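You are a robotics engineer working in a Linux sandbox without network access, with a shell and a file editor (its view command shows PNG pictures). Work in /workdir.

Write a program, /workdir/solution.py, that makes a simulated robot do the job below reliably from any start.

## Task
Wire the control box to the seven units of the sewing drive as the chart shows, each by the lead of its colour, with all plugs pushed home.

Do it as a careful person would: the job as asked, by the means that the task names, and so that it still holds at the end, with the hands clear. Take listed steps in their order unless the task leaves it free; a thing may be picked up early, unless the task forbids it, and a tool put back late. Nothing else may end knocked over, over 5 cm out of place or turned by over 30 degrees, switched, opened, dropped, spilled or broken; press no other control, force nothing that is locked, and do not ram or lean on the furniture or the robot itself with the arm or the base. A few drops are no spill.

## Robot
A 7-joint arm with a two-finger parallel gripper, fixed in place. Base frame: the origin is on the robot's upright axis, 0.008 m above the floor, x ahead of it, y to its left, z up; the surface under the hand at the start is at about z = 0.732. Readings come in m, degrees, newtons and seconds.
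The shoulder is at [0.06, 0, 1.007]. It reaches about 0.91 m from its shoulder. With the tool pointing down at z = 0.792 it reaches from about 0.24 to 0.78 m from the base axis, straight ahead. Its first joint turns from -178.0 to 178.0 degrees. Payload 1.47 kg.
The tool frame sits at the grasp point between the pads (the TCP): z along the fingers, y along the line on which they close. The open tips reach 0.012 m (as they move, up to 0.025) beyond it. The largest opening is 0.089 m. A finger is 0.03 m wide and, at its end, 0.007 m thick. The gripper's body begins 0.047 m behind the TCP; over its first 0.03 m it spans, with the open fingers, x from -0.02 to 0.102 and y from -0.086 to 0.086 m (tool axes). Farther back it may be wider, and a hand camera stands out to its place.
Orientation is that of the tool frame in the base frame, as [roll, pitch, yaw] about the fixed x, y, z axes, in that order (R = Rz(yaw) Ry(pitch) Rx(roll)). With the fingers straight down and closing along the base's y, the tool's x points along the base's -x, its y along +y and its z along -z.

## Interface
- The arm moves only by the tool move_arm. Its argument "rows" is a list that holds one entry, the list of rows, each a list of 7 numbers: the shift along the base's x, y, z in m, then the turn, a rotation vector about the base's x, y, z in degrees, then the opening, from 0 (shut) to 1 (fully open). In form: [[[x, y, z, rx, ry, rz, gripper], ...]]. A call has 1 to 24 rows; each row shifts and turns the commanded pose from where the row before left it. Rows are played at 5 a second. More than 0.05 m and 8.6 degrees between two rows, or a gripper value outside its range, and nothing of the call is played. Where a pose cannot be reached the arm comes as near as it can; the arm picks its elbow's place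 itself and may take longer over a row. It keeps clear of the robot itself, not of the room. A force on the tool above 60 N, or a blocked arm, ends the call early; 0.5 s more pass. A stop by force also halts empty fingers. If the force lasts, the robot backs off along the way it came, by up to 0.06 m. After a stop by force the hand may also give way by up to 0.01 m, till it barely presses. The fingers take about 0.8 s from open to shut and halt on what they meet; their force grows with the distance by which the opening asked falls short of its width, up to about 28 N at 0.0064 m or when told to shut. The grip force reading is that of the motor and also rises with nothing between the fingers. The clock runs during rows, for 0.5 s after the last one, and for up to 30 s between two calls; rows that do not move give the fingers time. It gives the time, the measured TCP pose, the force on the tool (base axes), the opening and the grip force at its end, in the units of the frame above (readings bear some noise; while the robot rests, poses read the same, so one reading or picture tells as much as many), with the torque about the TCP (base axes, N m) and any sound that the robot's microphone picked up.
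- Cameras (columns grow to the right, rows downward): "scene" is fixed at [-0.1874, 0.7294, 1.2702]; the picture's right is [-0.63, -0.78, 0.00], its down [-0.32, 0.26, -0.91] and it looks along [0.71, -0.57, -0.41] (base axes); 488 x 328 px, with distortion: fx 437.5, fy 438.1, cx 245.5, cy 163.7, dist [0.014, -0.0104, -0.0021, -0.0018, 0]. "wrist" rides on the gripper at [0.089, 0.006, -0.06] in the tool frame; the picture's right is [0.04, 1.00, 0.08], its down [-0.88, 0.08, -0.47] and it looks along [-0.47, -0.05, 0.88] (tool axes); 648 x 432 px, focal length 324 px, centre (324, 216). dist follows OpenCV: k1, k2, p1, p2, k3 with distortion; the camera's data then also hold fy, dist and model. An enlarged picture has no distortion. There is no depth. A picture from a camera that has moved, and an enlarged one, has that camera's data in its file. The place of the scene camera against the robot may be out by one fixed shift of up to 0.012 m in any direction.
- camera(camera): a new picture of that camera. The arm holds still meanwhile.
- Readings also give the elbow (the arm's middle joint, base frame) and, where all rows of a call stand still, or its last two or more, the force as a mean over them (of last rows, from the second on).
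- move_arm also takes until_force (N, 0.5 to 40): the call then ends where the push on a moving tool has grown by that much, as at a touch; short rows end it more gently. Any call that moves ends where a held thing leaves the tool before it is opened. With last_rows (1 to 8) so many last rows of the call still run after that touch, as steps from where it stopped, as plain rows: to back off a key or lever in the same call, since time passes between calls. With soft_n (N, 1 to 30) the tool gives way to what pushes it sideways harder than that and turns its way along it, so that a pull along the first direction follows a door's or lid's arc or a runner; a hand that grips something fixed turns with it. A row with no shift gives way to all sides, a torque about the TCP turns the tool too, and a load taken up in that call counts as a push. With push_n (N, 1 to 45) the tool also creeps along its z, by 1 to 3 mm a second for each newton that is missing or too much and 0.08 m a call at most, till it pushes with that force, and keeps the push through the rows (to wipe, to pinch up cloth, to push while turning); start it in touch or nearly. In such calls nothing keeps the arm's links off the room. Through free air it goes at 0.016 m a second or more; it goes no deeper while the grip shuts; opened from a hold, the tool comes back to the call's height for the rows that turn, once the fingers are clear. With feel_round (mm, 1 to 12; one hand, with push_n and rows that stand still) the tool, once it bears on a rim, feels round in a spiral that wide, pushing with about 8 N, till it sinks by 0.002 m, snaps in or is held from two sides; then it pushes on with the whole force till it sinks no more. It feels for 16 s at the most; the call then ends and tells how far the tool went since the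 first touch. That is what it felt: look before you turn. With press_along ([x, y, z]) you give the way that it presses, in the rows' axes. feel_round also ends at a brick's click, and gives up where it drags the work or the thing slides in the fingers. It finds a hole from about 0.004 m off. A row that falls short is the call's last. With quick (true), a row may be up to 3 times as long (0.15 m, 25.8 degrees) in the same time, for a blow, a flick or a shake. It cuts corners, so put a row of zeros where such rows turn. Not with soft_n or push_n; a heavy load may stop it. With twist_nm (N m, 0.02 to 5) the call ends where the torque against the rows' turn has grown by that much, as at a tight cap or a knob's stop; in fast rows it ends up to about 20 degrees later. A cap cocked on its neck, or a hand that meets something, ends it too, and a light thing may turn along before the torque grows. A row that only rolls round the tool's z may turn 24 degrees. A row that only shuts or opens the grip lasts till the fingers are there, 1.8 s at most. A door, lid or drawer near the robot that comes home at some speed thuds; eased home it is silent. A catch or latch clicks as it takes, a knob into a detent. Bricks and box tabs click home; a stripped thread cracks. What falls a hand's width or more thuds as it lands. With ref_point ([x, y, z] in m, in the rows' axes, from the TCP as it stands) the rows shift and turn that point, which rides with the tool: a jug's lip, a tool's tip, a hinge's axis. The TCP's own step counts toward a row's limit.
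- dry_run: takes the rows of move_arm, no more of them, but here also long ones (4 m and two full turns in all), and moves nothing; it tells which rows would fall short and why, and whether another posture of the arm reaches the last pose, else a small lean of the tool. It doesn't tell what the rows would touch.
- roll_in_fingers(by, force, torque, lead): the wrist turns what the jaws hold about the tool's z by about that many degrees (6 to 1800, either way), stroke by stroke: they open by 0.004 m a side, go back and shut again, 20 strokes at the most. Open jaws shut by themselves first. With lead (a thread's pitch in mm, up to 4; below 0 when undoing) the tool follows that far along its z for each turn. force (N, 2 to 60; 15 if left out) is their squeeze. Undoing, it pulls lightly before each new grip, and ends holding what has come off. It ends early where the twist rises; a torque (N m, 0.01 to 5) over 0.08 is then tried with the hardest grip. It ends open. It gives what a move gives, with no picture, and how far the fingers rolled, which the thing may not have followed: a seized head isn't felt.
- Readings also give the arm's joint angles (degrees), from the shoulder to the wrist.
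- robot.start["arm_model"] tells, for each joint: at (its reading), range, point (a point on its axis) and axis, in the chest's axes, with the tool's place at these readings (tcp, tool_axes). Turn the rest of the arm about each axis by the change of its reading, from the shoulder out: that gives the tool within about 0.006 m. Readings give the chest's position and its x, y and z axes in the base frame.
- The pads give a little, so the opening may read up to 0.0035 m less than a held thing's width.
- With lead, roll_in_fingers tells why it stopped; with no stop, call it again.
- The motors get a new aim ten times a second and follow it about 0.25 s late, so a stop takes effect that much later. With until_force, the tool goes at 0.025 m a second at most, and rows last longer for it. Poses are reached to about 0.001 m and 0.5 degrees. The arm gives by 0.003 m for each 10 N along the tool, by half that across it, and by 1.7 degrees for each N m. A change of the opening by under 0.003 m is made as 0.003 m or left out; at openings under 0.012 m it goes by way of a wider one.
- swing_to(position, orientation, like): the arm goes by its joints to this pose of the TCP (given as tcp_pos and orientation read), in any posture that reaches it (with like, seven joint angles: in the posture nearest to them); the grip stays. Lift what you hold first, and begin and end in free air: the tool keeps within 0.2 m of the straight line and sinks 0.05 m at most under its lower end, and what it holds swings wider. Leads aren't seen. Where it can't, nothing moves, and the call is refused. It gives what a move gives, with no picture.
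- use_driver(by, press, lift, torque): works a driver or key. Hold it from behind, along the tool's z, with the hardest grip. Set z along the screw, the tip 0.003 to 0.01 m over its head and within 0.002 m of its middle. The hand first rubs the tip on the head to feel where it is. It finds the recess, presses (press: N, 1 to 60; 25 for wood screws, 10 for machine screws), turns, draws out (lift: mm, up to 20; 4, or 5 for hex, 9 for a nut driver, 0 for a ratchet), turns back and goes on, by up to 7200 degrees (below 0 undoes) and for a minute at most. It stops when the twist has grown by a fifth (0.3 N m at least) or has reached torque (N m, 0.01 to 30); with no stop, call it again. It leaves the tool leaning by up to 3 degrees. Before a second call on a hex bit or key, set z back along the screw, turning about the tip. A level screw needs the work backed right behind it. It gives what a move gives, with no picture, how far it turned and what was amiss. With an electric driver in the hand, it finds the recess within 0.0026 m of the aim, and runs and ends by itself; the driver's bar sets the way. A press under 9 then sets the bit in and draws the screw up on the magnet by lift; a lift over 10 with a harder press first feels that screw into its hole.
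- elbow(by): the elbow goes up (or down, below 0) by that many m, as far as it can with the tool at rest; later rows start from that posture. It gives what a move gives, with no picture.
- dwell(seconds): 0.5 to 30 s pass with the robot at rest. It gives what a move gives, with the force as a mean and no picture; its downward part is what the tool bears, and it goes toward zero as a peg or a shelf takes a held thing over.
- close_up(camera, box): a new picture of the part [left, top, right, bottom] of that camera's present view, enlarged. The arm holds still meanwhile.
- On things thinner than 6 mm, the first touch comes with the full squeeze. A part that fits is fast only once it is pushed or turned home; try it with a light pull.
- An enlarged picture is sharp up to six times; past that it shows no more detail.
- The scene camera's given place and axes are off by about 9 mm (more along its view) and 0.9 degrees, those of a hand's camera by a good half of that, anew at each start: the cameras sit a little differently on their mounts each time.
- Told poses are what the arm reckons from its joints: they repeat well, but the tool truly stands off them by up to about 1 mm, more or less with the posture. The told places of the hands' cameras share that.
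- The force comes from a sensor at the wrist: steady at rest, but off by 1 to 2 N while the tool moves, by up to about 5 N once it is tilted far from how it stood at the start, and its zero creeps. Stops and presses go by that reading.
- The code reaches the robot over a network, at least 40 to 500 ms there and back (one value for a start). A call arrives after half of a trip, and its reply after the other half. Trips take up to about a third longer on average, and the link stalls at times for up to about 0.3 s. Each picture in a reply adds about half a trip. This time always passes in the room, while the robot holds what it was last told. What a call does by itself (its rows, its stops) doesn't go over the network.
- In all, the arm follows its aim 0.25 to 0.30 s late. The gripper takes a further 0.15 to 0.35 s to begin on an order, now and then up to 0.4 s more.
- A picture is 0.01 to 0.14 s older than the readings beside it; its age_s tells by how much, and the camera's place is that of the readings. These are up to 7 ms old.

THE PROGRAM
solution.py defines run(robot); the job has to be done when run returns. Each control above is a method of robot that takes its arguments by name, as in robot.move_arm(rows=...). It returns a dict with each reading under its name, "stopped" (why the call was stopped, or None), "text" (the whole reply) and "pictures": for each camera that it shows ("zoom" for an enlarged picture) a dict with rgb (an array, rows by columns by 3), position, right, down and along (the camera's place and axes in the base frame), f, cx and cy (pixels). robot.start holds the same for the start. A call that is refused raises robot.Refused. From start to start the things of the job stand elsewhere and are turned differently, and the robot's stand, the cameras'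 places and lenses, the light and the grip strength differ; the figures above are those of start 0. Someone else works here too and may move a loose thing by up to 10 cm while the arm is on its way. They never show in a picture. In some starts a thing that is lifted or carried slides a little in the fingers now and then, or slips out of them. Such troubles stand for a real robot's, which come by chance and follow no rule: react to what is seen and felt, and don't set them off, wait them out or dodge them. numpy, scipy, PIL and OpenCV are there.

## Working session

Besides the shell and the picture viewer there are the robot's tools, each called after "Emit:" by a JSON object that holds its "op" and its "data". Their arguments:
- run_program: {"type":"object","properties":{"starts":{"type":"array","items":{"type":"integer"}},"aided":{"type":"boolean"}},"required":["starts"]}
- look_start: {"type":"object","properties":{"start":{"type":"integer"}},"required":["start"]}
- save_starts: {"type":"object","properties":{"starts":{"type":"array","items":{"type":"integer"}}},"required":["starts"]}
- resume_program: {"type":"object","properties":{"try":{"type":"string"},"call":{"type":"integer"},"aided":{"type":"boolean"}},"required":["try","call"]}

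Start 0 reads:
time: 0.0
tcp_pos: [0.3903, 0.0312, 1.0582]
orientation: [-180.0, 0.0, 180.0]
contact_force: [0.0, 0.0, 0.0]
moment: [0.0, 0.0, 0.0]
grip_width: 0.0888
finger_force: 0.2
joint angles: [74.1, -49.0, -45.3, 126.5, -32.5, 92.1, -140.8]
elbow: [0.042, -0.1999, 1.227]
chest position: [0.0, -0.0001, 1.007]
chest axes: [[1.0, 0.0, 0.0], [0.0, 1.0, 0.0], [0.0, 0.0, 1.0]]
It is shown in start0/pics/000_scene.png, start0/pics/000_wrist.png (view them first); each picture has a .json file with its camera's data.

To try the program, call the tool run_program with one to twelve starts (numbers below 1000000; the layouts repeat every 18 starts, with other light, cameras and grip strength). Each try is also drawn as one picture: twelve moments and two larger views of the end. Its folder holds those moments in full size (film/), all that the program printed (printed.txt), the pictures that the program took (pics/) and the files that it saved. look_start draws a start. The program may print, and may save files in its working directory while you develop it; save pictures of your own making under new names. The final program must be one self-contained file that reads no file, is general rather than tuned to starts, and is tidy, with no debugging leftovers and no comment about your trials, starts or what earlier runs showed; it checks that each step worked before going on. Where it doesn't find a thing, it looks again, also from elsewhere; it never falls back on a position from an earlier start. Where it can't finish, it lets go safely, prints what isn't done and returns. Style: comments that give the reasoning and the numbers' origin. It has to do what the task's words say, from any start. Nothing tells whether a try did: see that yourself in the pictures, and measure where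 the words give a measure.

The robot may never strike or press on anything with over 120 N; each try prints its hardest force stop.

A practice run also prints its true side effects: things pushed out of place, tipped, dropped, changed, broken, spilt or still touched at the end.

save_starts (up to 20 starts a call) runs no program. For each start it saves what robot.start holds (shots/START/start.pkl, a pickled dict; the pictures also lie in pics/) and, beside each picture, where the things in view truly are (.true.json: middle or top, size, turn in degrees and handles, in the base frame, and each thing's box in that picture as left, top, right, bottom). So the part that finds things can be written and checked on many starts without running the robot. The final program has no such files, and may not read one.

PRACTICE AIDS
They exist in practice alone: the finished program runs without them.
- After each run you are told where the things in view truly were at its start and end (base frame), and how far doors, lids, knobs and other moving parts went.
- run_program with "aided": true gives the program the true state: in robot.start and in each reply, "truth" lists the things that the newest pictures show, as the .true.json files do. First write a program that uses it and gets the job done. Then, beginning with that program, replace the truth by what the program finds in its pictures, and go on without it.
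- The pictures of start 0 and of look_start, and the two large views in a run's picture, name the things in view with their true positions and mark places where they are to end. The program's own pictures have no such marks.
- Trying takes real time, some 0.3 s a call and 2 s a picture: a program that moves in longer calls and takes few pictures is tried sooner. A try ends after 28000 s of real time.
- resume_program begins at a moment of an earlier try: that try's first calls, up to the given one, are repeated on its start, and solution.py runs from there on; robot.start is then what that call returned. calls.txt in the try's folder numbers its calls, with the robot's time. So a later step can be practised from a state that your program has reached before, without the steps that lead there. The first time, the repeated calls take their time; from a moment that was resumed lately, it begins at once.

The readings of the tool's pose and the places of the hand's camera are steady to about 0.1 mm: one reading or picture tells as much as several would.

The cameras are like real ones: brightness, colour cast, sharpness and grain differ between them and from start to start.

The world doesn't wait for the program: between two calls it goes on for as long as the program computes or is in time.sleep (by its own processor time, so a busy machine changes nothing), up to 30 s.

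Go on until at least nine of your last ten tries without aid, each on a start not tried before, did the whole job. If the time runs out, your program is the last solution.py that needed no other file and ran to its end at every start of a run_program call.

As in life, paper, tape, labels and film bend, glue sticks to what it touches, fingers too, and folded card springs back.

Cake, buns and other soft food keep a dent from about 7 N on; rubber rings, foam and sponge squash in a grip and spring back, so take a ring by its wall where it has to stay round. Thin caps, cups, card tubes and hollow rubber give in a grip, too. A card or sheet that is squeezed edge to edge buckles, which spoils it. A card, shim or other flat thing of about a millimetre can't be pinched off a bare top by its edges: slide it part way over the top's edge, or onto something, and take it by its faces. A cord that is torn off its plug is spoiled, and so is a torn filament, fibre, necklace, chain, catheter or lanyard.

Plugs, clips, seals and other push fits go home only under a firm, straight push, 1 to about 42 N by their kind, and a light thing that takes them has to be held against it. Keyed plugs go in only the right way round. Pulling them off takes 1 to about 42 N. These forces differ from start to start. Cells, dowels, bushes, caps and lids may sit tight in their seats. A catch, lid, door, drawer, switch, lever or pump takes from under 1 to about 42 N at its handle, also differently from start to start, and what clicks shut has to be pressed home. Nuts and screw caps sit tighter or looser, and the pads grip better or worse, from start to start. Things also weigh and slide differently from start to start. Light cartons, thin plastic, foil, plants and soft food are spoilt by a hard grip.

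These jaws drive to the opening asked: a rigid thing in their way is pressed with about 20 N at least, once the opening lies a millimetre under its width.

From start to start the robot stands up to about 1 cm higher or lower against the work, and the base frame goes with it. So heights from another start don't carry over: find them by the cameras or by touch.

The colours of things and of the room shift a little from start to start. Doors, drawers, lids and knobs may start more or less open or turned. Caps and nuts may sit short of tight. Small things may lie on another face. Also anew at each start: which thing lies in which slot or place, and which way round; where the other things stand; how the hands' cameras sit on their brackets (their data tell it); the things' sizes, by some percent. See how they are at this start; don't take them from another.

```bash
cd /workdir && ls -laR . | head -50 && cat start0/pics/*.json
```

```text
.:
total 16
drwxr-xr-x  4 agent agent 4096 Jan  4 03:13 .
drwxr-xr-x 22 root  root  4096 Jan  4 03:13 ..
drwxr-xr-x  2 agent agent 4096 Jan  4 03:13 pics
drwxr-xr-x  3 agent agent 4096 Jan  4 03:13 start0

./pics:
total 8
drwxr-xr-x 2 agent agent 4096 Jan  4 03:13 .
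drwxr-xr-x 4 agent agent 4096 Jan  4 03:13 ..

./start0:
total 12
drwxr-xr-x 3 agent agent 4096 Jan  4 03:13 .
drwxr-xr-x 4 agent agent 4096 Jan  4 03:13 ..
drwxr-xr-x 2 agent agent 4096 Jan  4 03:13 pics

./start0/pics:
total 636
drwxr-xr-x 2 agent agent   4096 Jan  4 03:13 .
drwxr-xr-x 3 agent agent   4096 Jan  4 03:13 ..
-rw-r--r-- 1 agent agent    278 Jan  1  1970 000_scene.json
-rw-r--r-- 1 agent agent 237148 Jan  1  1970 000_scene.png
-rw-r--r-- 1 agent agent    199 Jan  1  1970 000_wrist.json
-rw-r--r-- 1 agent agent 394681 Jan  1  1970 000_wrist.png
{"position": [-0.1874, 0.7294, 1.2702], "right": [-0.6265, -0.7794, 0.0], "down": [-0.3198, 0.2571, -0.912], "along": [0.7108, -0.5714, -0.4103], "f": 437.5, "cx": 245.5, "cy": 163.7, "fy": 438.1, "dist": [0.014, -0.0104, -0.0021, -0.0018, 0], "model": "radial", "age_s": 0.031}{"position": [0.3016, 0.0347, 1.1183], "right": [-0.042, 0.9957, -0.0829], "down": [0.8802, 0.0761, 0.4684], "along": [0.4728, -0.0532, -0.8796], "f": 323.8, "cx": 324.0, "cy": 216.0, "age_s": 0.016}
```

View /workdir/start0/pics/000_scene.png

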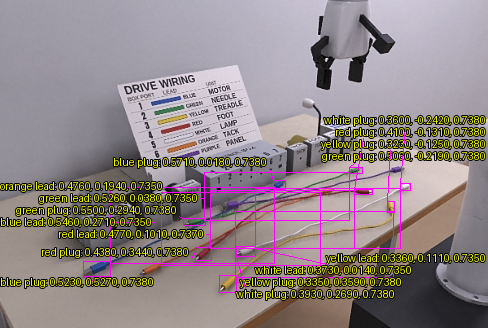

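View /workdir/start0/pics/000_wrist.png

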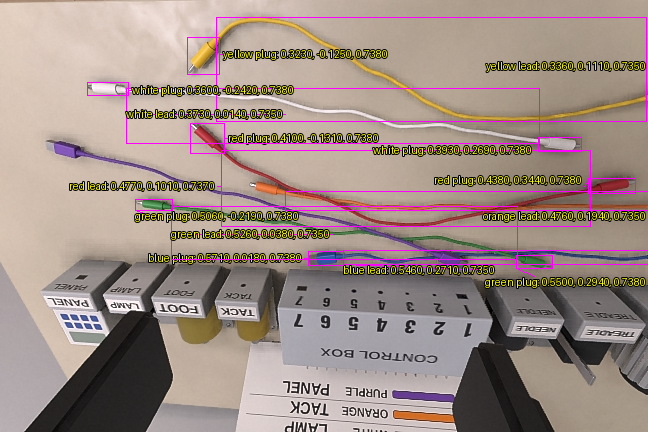

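Emit:
{"op": "save_starts", "data": {"starts": [0,1,2,3,4,5,6,7,8,9,10,11,12,13,14,15,16,17]}}

```text
shots/0: start.pkl, pics/000_scene.true.json, pics/000_wrist.true.json
shots/1: start.pkl, pics/000_scene.true.json, pics/000_wrist.true.json
shots/2: start.pkl, pics/000_scene.true.json, pics/000_wrist.true.json
shots/3: start.pkl, pics/000_scene.true.json, pics/000_wrist.true.json
shots/4: start.pkl, pics/000_scene.true.json, pics/000_wrist.true.json
shots/5: start.pkl, pics/000_scene.true.json, pics/000_wrist.true.json
shots/6: start.pkl, pics/000_scene.true.json, pics/000_wrist.true.json
shots/7: start.pkl, pics/000_scene.true.json, pics/000_wrist.true.json
shots/8: start.pkl, pics/000_scene.true.json, pics/000_wrist.true.json
shots/9: start.pkl, pics/000_scene.true.json, pics/000_wrist.true.json
shots/10: start.pkl, pics/000_scene.true.json, pics/000_wrist.true.json
shots/11: start.pkl, pics/000_scene.true.json, pics/000_wrist.true.json
shots/12: start.pkl, pics/000_scene.true.json, pics/000_wrist.true.json
shots/13: start.pkl, pics/000_scene.true.json, pics/000_wrist.true.json
shots/14: start.pkl, pics/000_scene.true.json, pics/000_wrist.true.json
shots/15: start.pkl, pics/000_scene.true.json, pics/000_wrist.true.json
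shots/16: start.pkl, pics/000_scene.true.json, pics/000_wrist.true.json
shots/17: start.pkl, pics/000_scene.true.json, pics/000_wrist.true.json
```

```bash
cd /workdir && nproc && free -g && python3 -c "
import sys,numpy,scipy,cv2,PIL;print(sys.version,numpy.__version__,scipy.__version__,cv2.__version__,PIL.__version__)"; pip list 2>/dev/null; fc-list | head -30
```

```text
2
               total        used        free      shared  buff/cache   available
Mem:               3           0           3           0           0           3
Swap:              0           0           0
3.13.15 (main, Aug  5 2026, 12:25:43) [GCC 15.3.0] 2.3.5 1.16.1 4.12.0 12.3.0bash: fc-list: command not found
```

```bash
cd /workdir && ls -R shots/0 && cat shots/0/pics/000_wrist.true.json && echo && cat shots/0/pics/000_scene.true.json | head -c 3000; python3 -c "
import pickle
d=pickle.load(open('shots/0/start.pkl','rb'))
for k,v in d.items():
    if k!='pictures': print(k,':',v)
for k,v in d['pictures'].items():
    print(k,{a:(b if a!='rgb' else b.shape) for a,b in v.items()})
"
```

```text
shots/0:
pics
start.pkl

shots/0/pics:
000_scene.json
000_scene.png
000_scene.true.json
000_wrist.json
000_wrist.png
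000_wrist.true.json
{"time_s": 0.0, "things": [{"name": "blue lead", "centre": [0.546, 0.271, 0.735], "corners": [[0.525, 0.505, 0.738], [0.566, 0.04, 0.738], [0.566, 0.04, 0.738], [0.525, 0.505, 0.738]], "top_z": 0.738, "box": [343, 250, 648, 264]}, {"name": "blue plug", "centre": [0.523, 0.527, 0.738], "size": [0.014, 0.012, 0.049], "yaw": 4.0, "tilt": 90, "foot_top_z": [0.732, 0.744]}, {"name": "blue plug", "centre": [0.571, 0.018, 0.738], "size": [0.014, 0.012, 0.049], "yaw": -167.0, "tilt": 90, "foot_top_z": [0.732, 0.744], "box": [308, 251, 343, 265]}, {"name": "green lead", "centre": [0.526, 0.038, 0.735], "corners": [[0.508, -0.196, 0.738], [0.508, -0.196, 0.738], [0.546, 0.272, 0.738], [0.546, 0.272, 0.738]], "top_z": 0.738, "box": [171, 206, 517, 259]}, {"name": "green plug", "centre": [0.55, 0.294, 0.738], "size": [0.012, 0.012, 0.05], "yaw": -12.0, "tilt": 90, "foot_top_z": [0.732, 0.744], "box": [516, 255, 552, 268]}, {"name": "green plug", "centre": [0.506, -0.219, 0.738], "size": [0.012, 0.012, 0.05], "yaw": 175.0, "tilt": 90, "foot_top_z": [0.732, 0.744], "box": [135, 199, 172, 210]}, {"name": "yellow lead", "centre": [0.336, 0.111, 0.735], "corners": [[0.294, -0.093, 0.738], [0.307, -0.107, 0.738], [0.342, 0.337, 0.738], [0.342, 0.337, 0.738]], "top_z": 0.738, "box": [216, 17, 646, 121]}, {"name": "yellow plug", "centre": [0.335, 0.359, 0.738], "size": [0.012, 0.012, 0.05], "yaw": 18.0, "tilt": 90, "foot_top_z": [0.731, 0.745]}, {"name": "yellow plug", "centre": [0.323, -0.125, 0.738], "size": [0.012, 0.012, 0.05], "yaw": -138.0, "tilt": 90, "foot_top_z": [0.731, 0.745], "box": [187, 37, 219, 74]}, {"name": "red lead", "centre": [0.477, 0.101, 0.737], "corners": [[0.424, -0.116, 0.738], [0.424, -0.116, 0.738], [0.445, 0.324, 0.738], [0.445, 0.324, 0.738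]], "top_z": 0.739, "box": [221, 150, 590, 226]}, {"name": "red plug", "centre": [0.438, 0.344, 0.738], "size": [0.012, 0.012, 0.046], "yaw": 18.0, "tilt": 90, "foot_top_z": [0.73, 0.746], "box": [588, 178, 635, 193]}, {"name": "red plug", "centre": [0.41, -0.131, 0.738], "size": [0.012, 0.012, 0.046], "yaw": 137.0, "tilt": 90, "foot_top_z": [0.731, 0.746], "box": [190, 123, 224, 153]}, {"name": "white lead", "centre": [0.373, 0.014, 0.735], "corners": [[0.361, -0.221, 0.738], [0.361, -0.221, 0.738], [0.392, 0.248, 0.738], [0.392, 0.248, 0.738]], "top_z": 0.738, "box": [126, 88, 539, 143]}, {"name": "white plug", "centre": [0.393, 0.269, 0.738], "size": [0.012, 0.012, 0.046], "yaw": -4.0, "tilt": 90, "foot_top_z": [0.732, 0.744], "box": [538, 137, 581, 151]}, {"name": "white plug", "centre": [0.36, -0.242, 0.738], "size": [0.012, 0.012, 0.046], "yaw": 178.0, "tilt": 90, "foot_top_z": [0.732, 0.744], "box": [87, 82, 128, 95]}, {"name": "orange lead", "centre": [0.476, 0.194, 0.735], "corners": [[0.46, 0.428, 0.738], [0.475, -0.04, 0.738], [0.475, -0.04, 0.738], [0.46, 0.428, 0.738]], "top_z": 0.738, "box": [285, 191, 648, 210]}]}
{"time_s": 0.0, "things": [{"name": "blue lead", "centre": [0.546, 0.271, 0.735], "corners": [[0.525, 0.505, 0.738], [0.566, 0.04, 0.738], [0.566, 0.04, 0.738], [0.525, 0.505, 0.738]], "top_z": 0.738, "box": [110, 187, 274, 263]}, {"name": "blue plug", "centre": [0.523, 0.527, 0.738], "size": [0.014, 0.012, 0.049], "yaw": 4.0, "tilt": 90, "foot_top_z": [0.732, 0.744], "box": [83, 261, 110, 276]}, {"name": "blue plug", "centre": [0.571, 0.018, 0.738], "size": [0.014, 0.012, 0.049], "yaw": -167.0, "tilt": 90, "foot_top_z": [0.732, 0.744], "box": [273, 180, 285, 189]}, {"name": "green lead", "centre": [0.526, 0.038, 0.735], "corners": [[0.508, -0.196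, 0.738], [0.508, -0.196, 0.738], [0.546, 0.272, 0.738], [0.546, 0.272, 0.738]], "top_z": 0.738, "box": [204, 172, 349, 220]}, {"name": "green plug", "centre": [0.55, 0.294, 0.738], "size": [0.012, 0.012, 0.05], "yaw": -12.0, "tilt": 90, "foot_top_z": [0.732, 0.744], "box": [183, 218, 205, 225]}, {"name": "green plug", "centre": [0.506, -0.219, 0.738], "size": [0.012, 0.012, 0.05], "yaw": 175.0, "tilt": 90, "foot_top_z": [0.732, 0.744], "box": [349, 167, 362, 173]}, {"name": "yellow lead", "centre": [0.336, 0.111, 0.735], "corners": [[0.294, -0.093, 0.738], [0.307, -0.107, 0.738], [0.342, 0.337, 0.738], [0.342, 0.337, 0.738]], "top_z": 0.738, "box": [235, 211, 393, 277]}, {"name": "yellow plug", "centre": [0.335, 0.359, 0.738], "size": [0.012, 0.012, 0.05], "yaw": 18.0, "tilt": 90, "foot_top_z": [0.731, 0.745], "box": [219, 275, 236, 292]}, {"name": "yellow plug", "centre": [0.323, -0.125, 0.738], "size": [0.012, 0.012, 0.05], "yaw": -138.0, "tilt": 90, "foot_top_z": [0.731, 0.745], "box": [387, 201, 394, 212]}, {"name": "red lead", "centre": [0.477, 0.101, 0.737], "corners": [[0.424, -0.116, 0.738], [0.424, -0.116, 0.738], [0.445, 0.324, 0.738], [0.445, 0.324, 0.738]], "top_z": 0.739, "box": [210, 190, 354, 248]}, {"name": "red plug", "centre": [0.438, 0.344, 0.738], "size": [0.012, 0.012, 0.046], "yaw": 18.0, "tilt": 90, "foot_top_z": [0.73, 0.746], "box": [195, 247, 211, 260]}, {"name": "red plug", "centre": [0.41, -0.131, 0.738], "size": [0.012, 0.012, 0.046], "yaw": 137.0, "tilt": 90, "foot_top_z": [0.731, 0.746], "box": [354, 189, 372, 194]}, {"name": "white lead", "centre": [0.373, 0.014, 0.735], "corners": [[0.361, -0.221, 0.738], [0.361, -0.221, 0.738], [0.392, 0.248, 0.738], [0.392, 0.248, 0.738]], "top_z": 0.738, "box": [255, 188, 400, 248]}, {"name": "white plug",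 "centre": [0.393, 0.269, 0.738], "size": [0.012, 0.012, 0.046], "yaw": -4.0, "tilt": 90, "foot_top_z": [0.732, 0.744], "box": [236, 246, 255, 256]}, {"name": "white plug", "centre": [0.36, -0.242, 0.738], "size": [0.012, 0.012, 0.046], "yaw": 178.0, "tilt": 90, "foot_top_z": [0.732, 0.744], "box": [400, 183, 410, 190]}, {"name": "orange lead", "centre": [0.476, 0.194, 0.735], "corners": [[0.46, 0.428, 0.738], [0.475, -0.04, 0.738], [0.475, -0.04, 0.738], [0.46, 0.428, 0.738]], "top_z": 0.738, "box": [161, 192, 320, 265]}]}stopped : None
text : time: 0.0
tcp_pos: [0.3903, 0.0312, 1.0582]
orientation: [-180.0, 0.0, 180.0]
contact_force: [0.0, 0.0, 0.0]
moment: [0.0, 0.0, 0.0]
grip_width: 0.0888
finger_force: 0.2
joint angles: [74.1, -49.0, -45.3, 126.5, -32.5, 92.1, -140.8]
elbow: [0.042, -0.1999, 1.227]
chest position: [0.0, -0.0001, 1.007]
chest axes: [[1.0, 0.0, 0.0], [0.0, 1.0, 0.0], [0.0, 0.0, 1.0]]
time : 0.0
tcp_pos : [0.3903, 0.0312, 1.0582]
orientation : [-180.0, 0.0, 180.0]
contact_force : [0.0, 0.0, 0.0]
moment : [0.0, 0.0, 0.0]
grip_width : 0.0888
finger_force : 0.2
joint angles : [74.1, -49.0, -45.3, 126.5, -32.5, 92.1, -140.8]
elbow : [0.042, -0.1999, 1.227]
chest position : [0.0, -0.0001, 1.007]
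chest axes : [[1.0, 0.0, 0.0], [0.0, 1.0, 0.0], [0.0, 0.0, 1.0]]
arm_model : {'at': [74.11, -49.02, -45.31, 126.5, -32.46, 92.1, -140.8], 'range': [[-175.0, 175.0], [-116.0, 118.0], [-175.0, 175.0], [-3.0, 181.0], [-175.0, 175.0], [-95.0, 178.0], [-175.0, 175.0]], 'point': [[0.06, 0.0, 0.0], [0.06, 0.0, 0.0], [-0.0006, -0.2127, 0.1922], [0.042, -0.1997, 0.22], [0.3316, -0.017, 0.2979], [0.3316, -0.017, 0.2979], [0.3904, 0.0311, 0.2009]], 'axis': [[0.0, 0.0, 1.0], [-0.9618, 0.2738, 0.0], [-0.2067, -0.726, 0.6559], [-0.5487, 0.641, 0.5367], [0.7741, 0.632, 0.0366], [-0.6324, 0.7747, 0.0004], [-0.0003, 0.0002, -1.0]], 'slides': [False, False, False, False, False, False, False], 'tcp': [0.3904, 0.0311, 0.0511], 'tool_axes': [[-1.0, -0.0005, 0.0003], [-0.0005, 1.0, 0.0002], [-0.0003, 0.0002, -1.0]]}
scene {'position': array([-0.1874,  0.7294,  1.2702]), 'right': array([-0.6265, -0.7794,  0.    ]), 'down': array([-0.3198,  0.2571, -0.912 ]), 'along': array([ 0.7108, -0.5714, -0.4103]), 'f': 437.5, 'cx': 245.5, 'cy': 163.7, 'fy': 438.1, 'dist': array([ 0.014 , -0.0104, -0.0021, -0.0018,  0.    ]), 'model': 'radial', 'age_s': 0.031, 'rgb': (328, 488, 3)}
wrist {'position': array([0.3016, 0.0347, 1.1183]), 'right': array([-0.042 ,  0.9957, -0.0829]), 'down': array([0.8802, 0.0761, 0.4684]), 'along': array([ 0.4728, -0.0532, -0.8796]), 'f': 323.8, 'cx': 324.0, 'cy': 216.0, 'age_s': 0.016, 'rgb': (432, 648, 3)}
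```

```bash
cd /workdir && mkdir -p v && python3 -c "
from PIL import Image
for name,sel in (('a',range(0,6)),('b',range(6,12)),('c',range(12,18))):
    W=Image.new('RGB',(648*2,432*3))
    for k,i in enumerate(sel):
        W.paste(Image.open(f'shots/{i}/pics/000_wrist.png'),((k%2)*648,(k//2)*432))
    W.save(f'v/wr_{name}.png')
W=Image.new('RGB',(488*3,328*3))
for k in range(9):
    W.paste(Image.open(f'shots/{k}/pics/000_scene.png'),((k%3)*488,(k//3)*328))
W.save('v/sc_a.png')
"
```

```text
(no output)
```

View /workdir/v/wr_a.png

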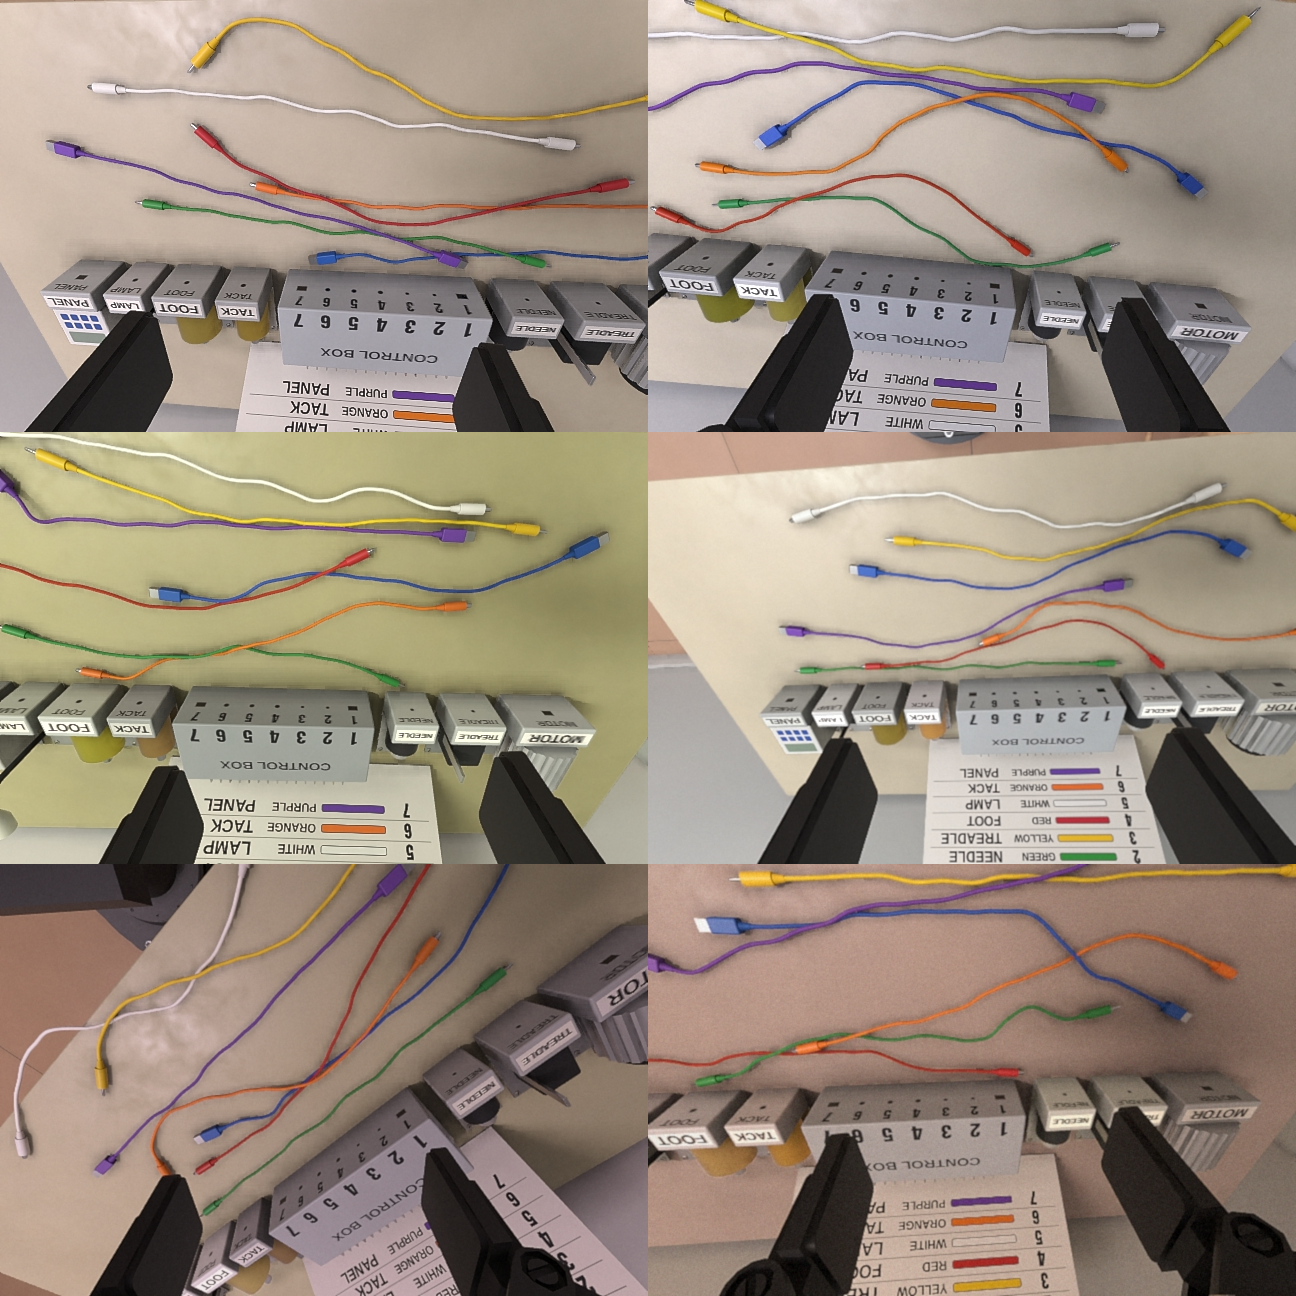

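View /workdir/v/sc_a.png

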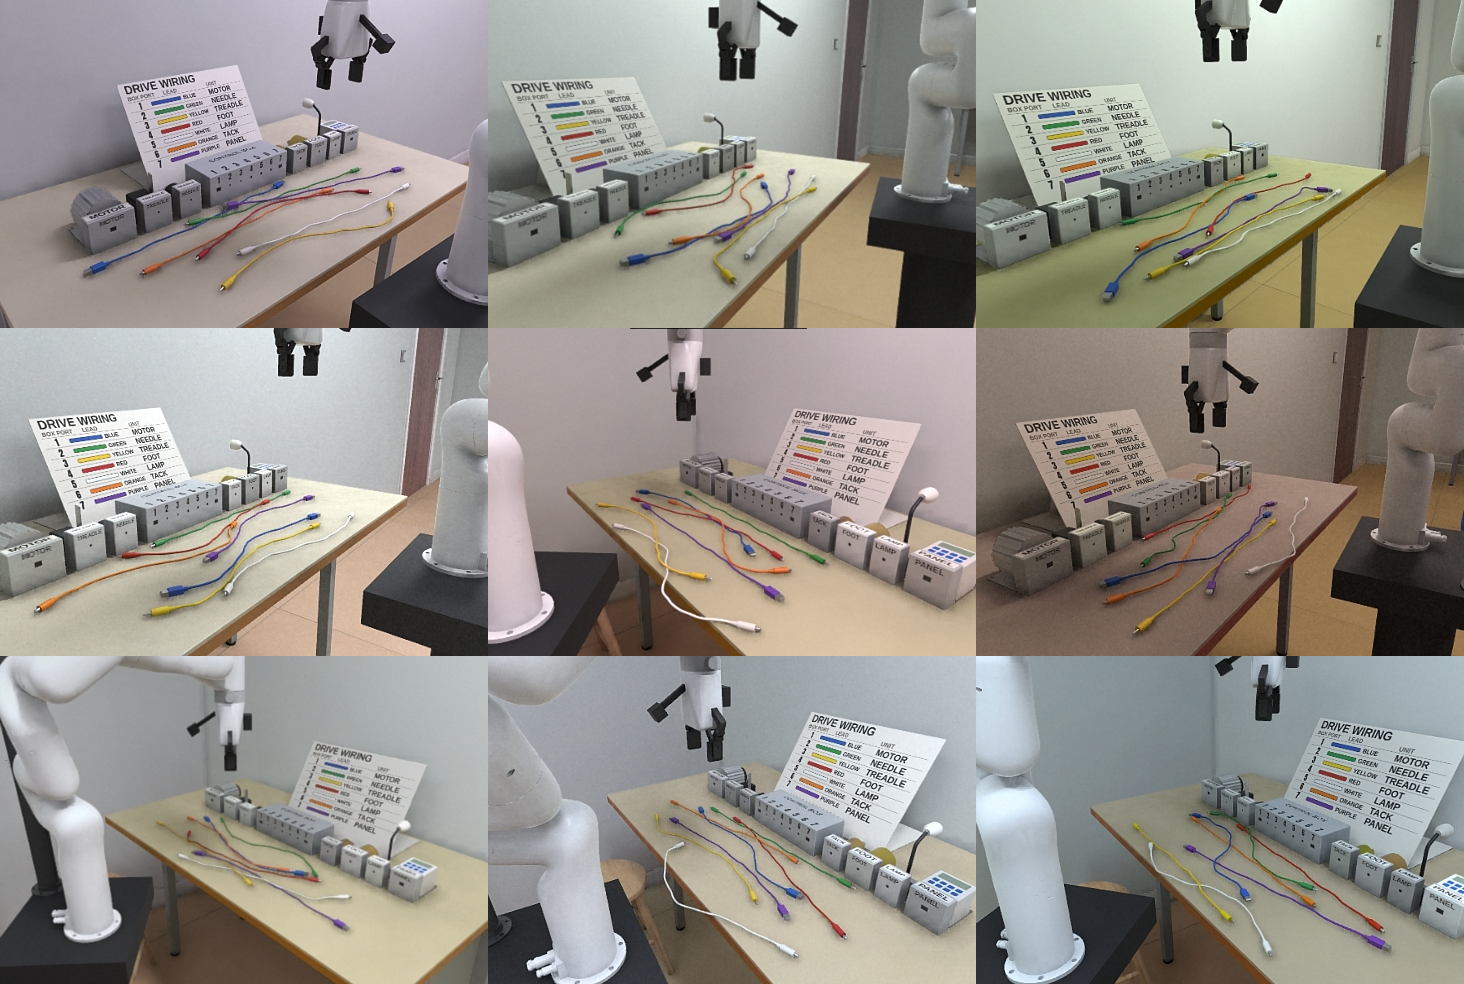

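View /workdir/v/wr_b.png

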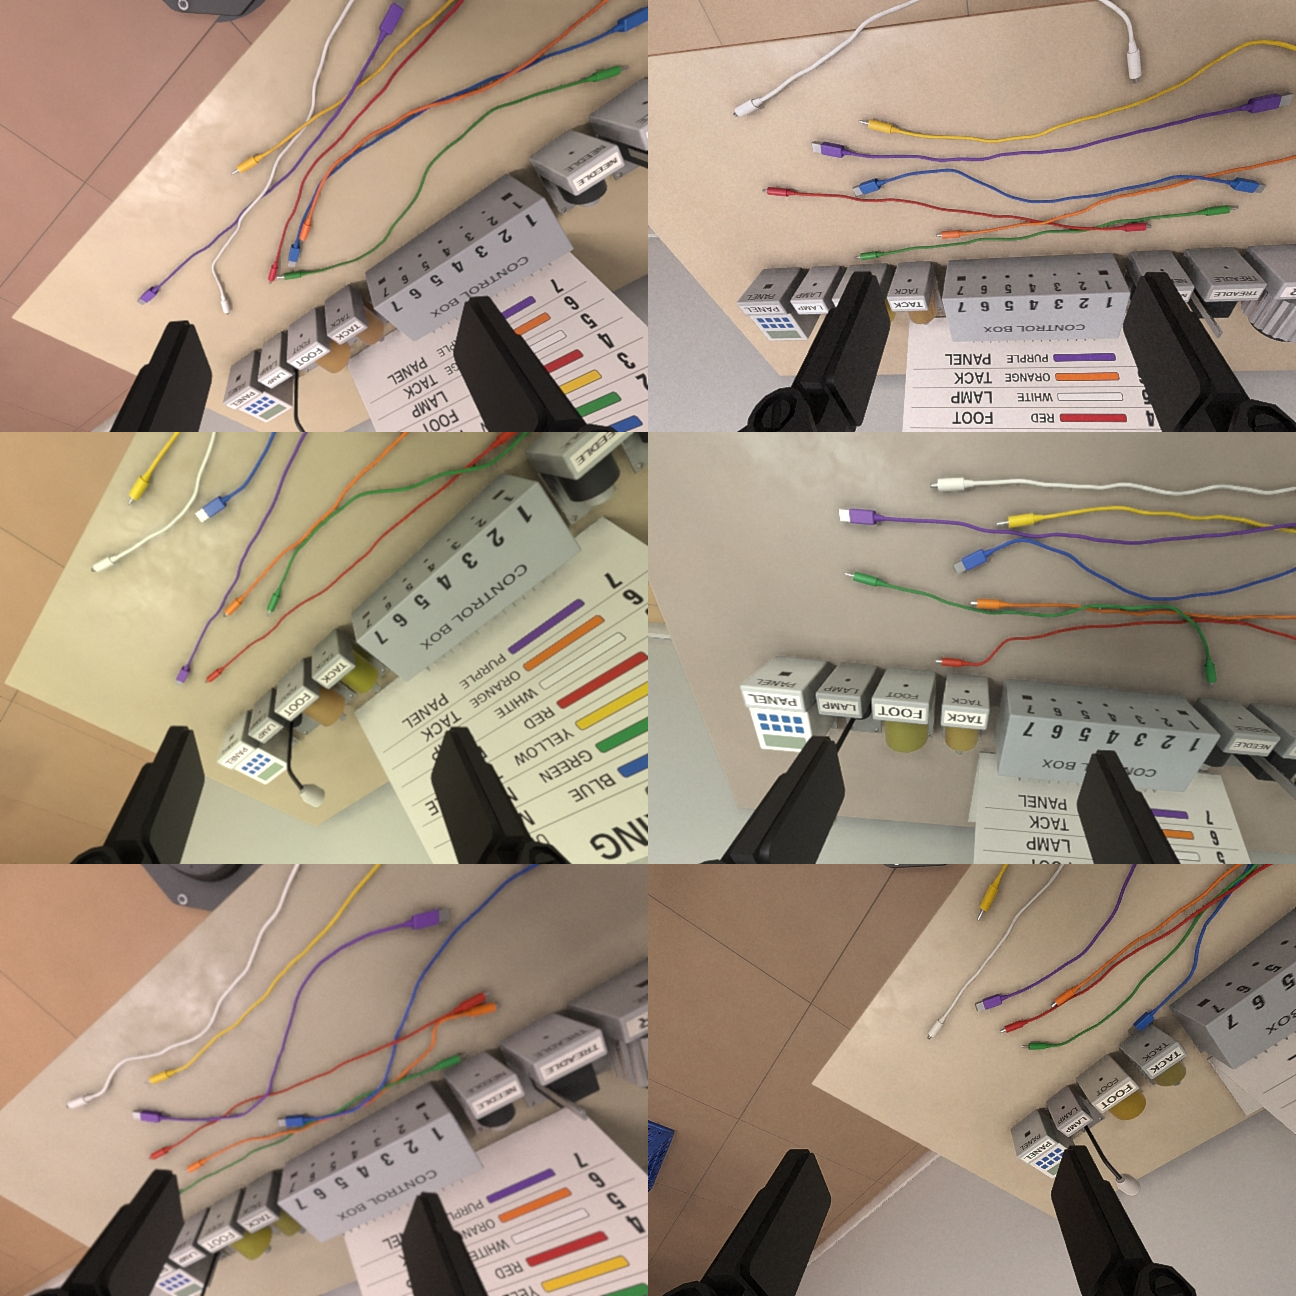

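View /workdir/v/wr_c.png

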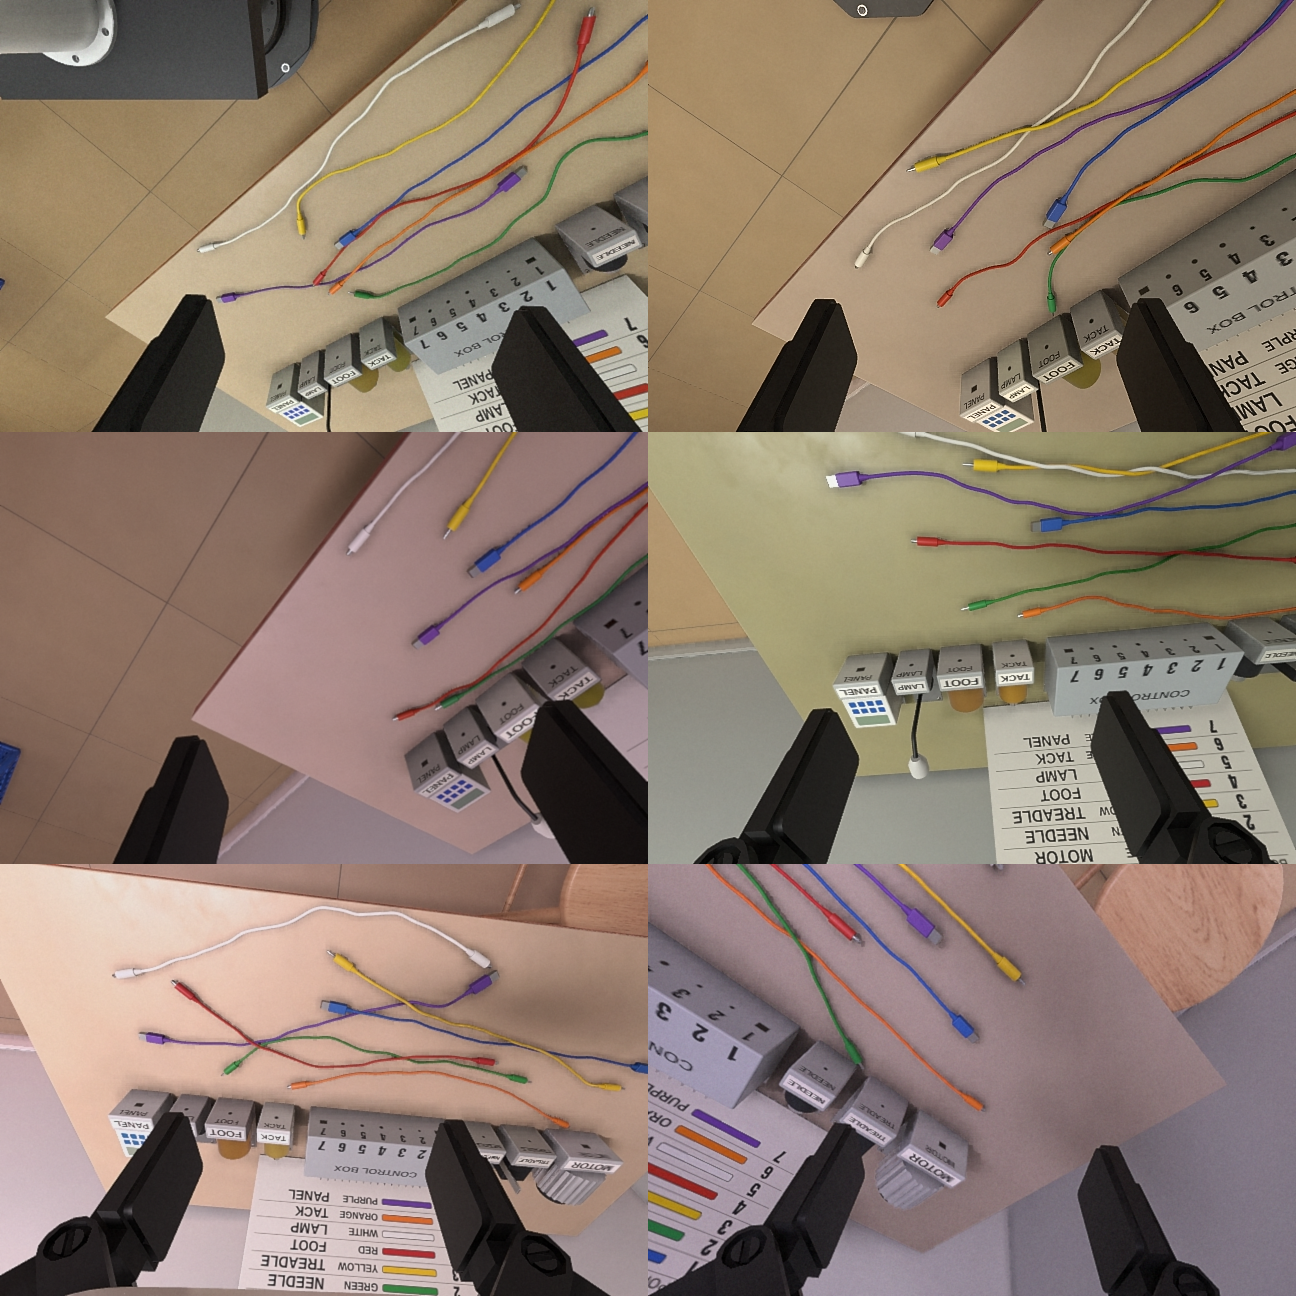

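```bash
cd /workdir && python3 -c "
from PIL import Image
W=Image.new('RGB',(488*3,328*3))
for k in range(9):
    W.paste(Image.open(f'shots/{k+9}/pics/000_scene.png'),((k%3)*488,(k//3)*328))
W.save('v/sc_b.png')
import pickle,json,numpy as np
for i in range(18):
    d=pickle.load(open(f'shots/{i}/start.pkl','rb'))
    print(i,d['tcp_pos'],d['orientation'],d['joint angles'],d['grip_width'], d['chest position'])
    p=d['pictures']['wrist']
    from scipy.spatial.transform import Rotation as R
    Rt=R.from_euler('xyz',d['orientation'],degrees=True).as_matrix()
    print('   cam',np.round(Rt.T@(p['position']-d['tcp_pos']),4),np.round(Rt.T@p['along'],3),np.round(Rt.T@p['right'],3),p['f'],p['rgb'].shape,[k for k in p if k in('dist','fy')])
    t=json.load(open(f'shots/{i}/pics/000_wrist.true.json'))['things']
    print('   ',sorted(set(x['name'] for x in t)))
"
```

```text
0 [0.3903, 0.0312, 1.0582] [-180.0, 0.0, 180.0] [74.1, -49.0, -45.3, 126.5, -32.5, 92.1, -140.8] 0.0888 [0.0, -0.0001, 1.007]
   cam [ 0.0887  0.0035 -0.0601] [-0.473 -0.053  0.88 ] [0.042 0.996 0.083] 323.8 (432, 648, 3) []
    ['blue lead', 'blue plug', 'green lead', 'green plug', 'orange lead', 'red lead', 'red plug', 'white lead', 'white plug', 'yellow lead', 'yellow plug']
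1 [0.4137, 0.3375, 1.0303] [-180.0, 0.0, 180.0] [42.0, 2.0, 1.7, 104.1, -0.1, 73.9, -136.3] 0.0889 [0.0, -0.0001, 1.0071]
   cam [ 0.0938  0.0003 -0.0646] [-0.497 -0.033  0.867] [-0.019  0.999  0.028] 321.1 (432, 648, 3) []
    ['blue lead', 'blue plug', 'green lead', 'green plug', 'orange lead', 'red lead', 'red plug', 'white lead', 'white plug', 'yellow lead', 'yellow plug']
2 [0.4545, 0.0852, 1.0954] [-179.9, -0.1, -180.0] [86.1, -31.5, -55.1, 109.4, -25.4, 90.0, -144.6] 0.0888 [-0.0001, -0.0001, 1.0072]
   cam [ 0.0896 -0.0017 -0.0611] [-0.51  -0.015  0.86 ] [-0.035  0.999 -0.004] 341.1 (432, 648, 3) []
    ['blue lead', 'blue plug', 'green lead', 'green plug', 'orange lead', 'red lead', 'red plug', 'white lead', 'white plug', 'yellow lead', 'yellow plug']
3 [0.3722, 0.0913, 1.1052] [-179.9, 0.0, 180.0] [60.2, -35.4, -29.9, 120.6, -16.9, 91.0, -145.2] 0.0888 [0.0001, 0.0001, 1.007]
   cam [ 0.0844 -0.0037 -0.0584] [-0.544 -0.065  0.837] [-0.074  0.997  0.029] 294.9 (432, 648, 3) []
    ['blue lead', 'blue plug', 'green lead', 'green plug', 'orange lead', 'red lead', 'red plug', 'white lead', 'white plug', 'yellow lead', 'yellow plug']
4 [0.2971, 0.3814, 1.0195] [-180.0, 0.1, -179.9] [56.2, -5.6, 1.9, 114.4, 0.1, 71.1, -122.1] 0.0887 [-0.0001, -0.0001, 1.0069]
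   cam [ 0.09    0.0022 -0.0617] [-0.441  0.029  0.897] [-0.072  0.995 -0.068] 293.2 (432, 648, 3) []
    ['blue lead', 'blue plug', 'green lead', 'green plug', 'orange lead', 'red lead', 'red plug', 'white lead', 'white plug', 'yellow lead', 'yellow plug']
5 [0.4544, 0.2013, 1.0096] [179.9, 0.1, 180.0] [39.5, -6.8, -11.9, 117.2, -1.5, 69.3, -151.8] 0.0888 [-0.0002, -0.0, 1.0068]
   cam [ 0.0875 -0.0067 -0.0631] [-0.555  0.016  0.832] [-0.064  0.996 -0.062] 299.1 (432, 648, 3) []
    ['blue lead', 'blue plug', 'green lead', 'green plug', 'orange lead', 'orange plug', 'red lead', 'red plug', 'white lead', 'white plug', 'yellow lead', 'yellow plug']
6 [0.389, 0.2507, 1.0649] [-180.0, 0.0, 180.0] [41.0, -12.8, -3.2, 114.3, -0.8, 78.5, -142.0] 0.0888 [0.0, -0.0001, 1.007]
   cam [ 0.089  -0.0014 -0.0605] [-0.496  0.019  0.868] [-0.057  0.997 -0.055] 310.8 (432, 648, 3) []
    ['blue lead', 'blue plug', 'green lead', 'green plug', 'orange lead', 'orange plug', 'red lead', 'red plug', 'white lead', 'white plug', 'yellow lead', 'yellow plug']
7 [0.3673, 0.1303, 1.0528] [-180.0, 0.0, 179.9] [61.9, -33.8, -29.4, 129.0, -16.1, 81.6, -140.7] 0.0888 [-0.0, 0.0, 1.0069]
   cam [ 0.0892 -0.0031 -0.0579] [-0.584 -0.061  0.809] [-0.043  0.998  0.044] 319.6 (432, 648, 3) []
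    ['blue lead', 'blue plug', 'green lead', 'green plug', 'orange lead', 'red lead', 'red plug', 'white lead', 'white plug', 'yellow lead', 'yellow plug']
8 [0.364, 0.3912, 1.1125] [-180.0, 0.0, 180.0] [51.5, 4.2, 0.7, 88.0, -0.1, 87.7, -127.8] 0.0888 [-0.0, 0.0001, 1.0069]
   cam [ 0.0891 -0.0066 -0.0578] [-0.551  0.033  0.834] [ 0.033  0.999 -0.018] 334.5 (432, 648, 3) []
    ['blue lead', 'blue plug', 'green lead', 'green plug', 'orange lead', 'red lead', 'red plug', 'white lead', 'white plug', 'yellow lead', 'yellow plug']
9 [0.4439, -0.1305, 1.0461] [-180.0, 0.1, -180.0] [-44.4, -15.7, 22.5, 118.8, 6.1, 75.7, 155.8] 0.0887 [-0.0001, -0.0001, 1.007]
   cam [ 0.0899 -0.0015 -0.0648] [-0.461  0.015  0.887] [0.048 0.999 0.008] 302.4 (432, 648, 3) []
    ['blue lead', 'blue plug', 'green lead', 'green plug', 'orange lead', 'orange plug', 'purple lead', 'red lead', 'red plug', 'white lead', 'white plug', 'yellow lead', 'yellow plug']
10 [0.3459, 0.3834, 1.0454] [180.0, 0.0, 180.0] [51.7, -0.3, 1.6, 104.4, 0.0, 75.9, -126.8] 0.0887 [0.0001, 0.0, 1.007]
   cam [ 0.0944 -0.0005 -0.064 ] [-0.452  0.053  0.89 ] [ 0.115  0.994 -0.001] 288.9 (432, 648, 3) []
    ['blue lead', 'blue plug', 'green lead', 'green plug', 'orange lead', 'red lead', 'red plug', 'white lead', 'white plug', 'yellow lead', 'yellow plug']
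11 [0.3695, 0.1294, 1.0935] [-180.0, 0.0, 179.9] [67.6, -34.1, -31.7, 121.4, -17.1, 88.6, -139.0] 0.0887 [-0.0002, -0.0001, 1.0069]
   cam [ 0.0895 -0.001  -0.0617] [-0.557  0.063  0.828] [ 0.041  0.998 -0.048] 283.4 (432, 648, 3) []
    ['blue lead', 'blue plug', 'green lead', 'green plug', 'orange lead', 'red lead', 'red plug', 'white lead', 'white plug', 'yellow lead', 'yellow plug']
12 [0.1833, 0.33, 1.0927] [179.9, 0.1, -179.9] [69.5, -24.3, 0.0, 119.9, 0.0, 84.3, -110.6] 0.0888 [0.0002, 0.0, 1.0071]
   cam [ 0.0863 -0.0029 -0.0631] [-0.482 -0.048  0.875] [-0.     0.999  0.055] 303.4 (432, 648, 3) []
    ['blue lead', 'blue plug', 'green lead', 'green plug', 'orange lead', 'orange plug', 'red lead', 'red plug', 'white lead', 'white plug', 'yellow lead', 'yellow plug']
13 [0.2622, 0.2557, 1.0548] [-180.0, 0.0, 179.9] [51.1, -30.0, 0.4, 130.3, 0.2, 79.6, -128.5] 0.0889 [0.0002, -0.0001, 1.0069]
   cam [ 0.0912 -0.0005 -0.0585] [-0.551 -0.033  0.834] [-0.031  0.999  0.019] 348.9 (432, 648, 3) []
    ['blue lead', 'blue plug', 'green lead', 'green plug', 'orange lead', 'red lead', 'red plug', 'white lead', 'white plug', 'yellow lead', 'yellow plug']
14 [0.3806, -0.0002, 1.1048] [-180.0, 0.0, 180.0] [75.4, -52.6, -42.7, 119.2, -33.5, 102.3, -141.9] 0.0889 [0.0001, -0.0, 1.007]
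   cam [ 0.0859 -0.007  -0.0612] [-0.539 -0.044  0.841] [-0.11   0.994 -0.018] 357.3 (432, 648, 3) []
    ['blue lead', 'blue plug', 'green lead', 'green plug', 'orange lead', 'red lead', 'red plug', 'white lead', 'white plug', 'yellow lead', 'yellow plug']
15 [0.3721, -0.119, 1.0882] [179.9, 0.0, 179.9] [-92.3, -48.3, 44.5, 120.9, 31.8, 96.7, 125.1] 0.0888 [-0.0, 0.0, 1.007]
   cam [ 0.0905  0.0036 -0.0601] [-0.587 -0.04   0.809] [-0.078  0.997 -0.008] 301.1 (432, 648, 3) []
    ['blue lead', 'blue plug', 'green lead', 'green plug', 'orange lead', 'red lead', 'red plug', 'white lead', 'white plug', 'yellow lead', 'yellow plug']
16 [0.3818, -0.1041, 1.1213] [-179.8, 0.0, 179.9] [-93.3, -47.3, 44.4, 114.0, 31.6, 101.7, 127.6] 0.0888 [-0.0, -0.0001, 1.0068]
   cam [ 0.0877 -0.0054 -0.0601] [-0.577 -0.015  0.816] [0.011 1.    0.026] 306.5 (432, 648, 3) []
    ['blue lead', 'blue plug', 'green lead', 'green plug', 'orange lead', 'red lead', 'red plug', 'white lead', 'white plug', 'yellow lead', 'yellow plug']
17 [0.5052, 0.0207, 1.0157] [-180.0, 0.1, 179.9] [90.6, -32.8, -72.0, 113.9, -31.6, 79.1, -151.6] 0.0888 [-0.0, -0.0001, 1.0071]
   cam [ 0.0905  0.0019 -0.0635] [-0.565 -0.012  0.825] [0.061 0.996 0.057] 301.2 (432, 648, 3) []
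    ['blue lead', 'blue plug', 'green lead', 'green plug', 'orange lead', 'red lead', 'red plug', 'white lead', 'white plug', 'yellow lead', 'yellow plug']
```

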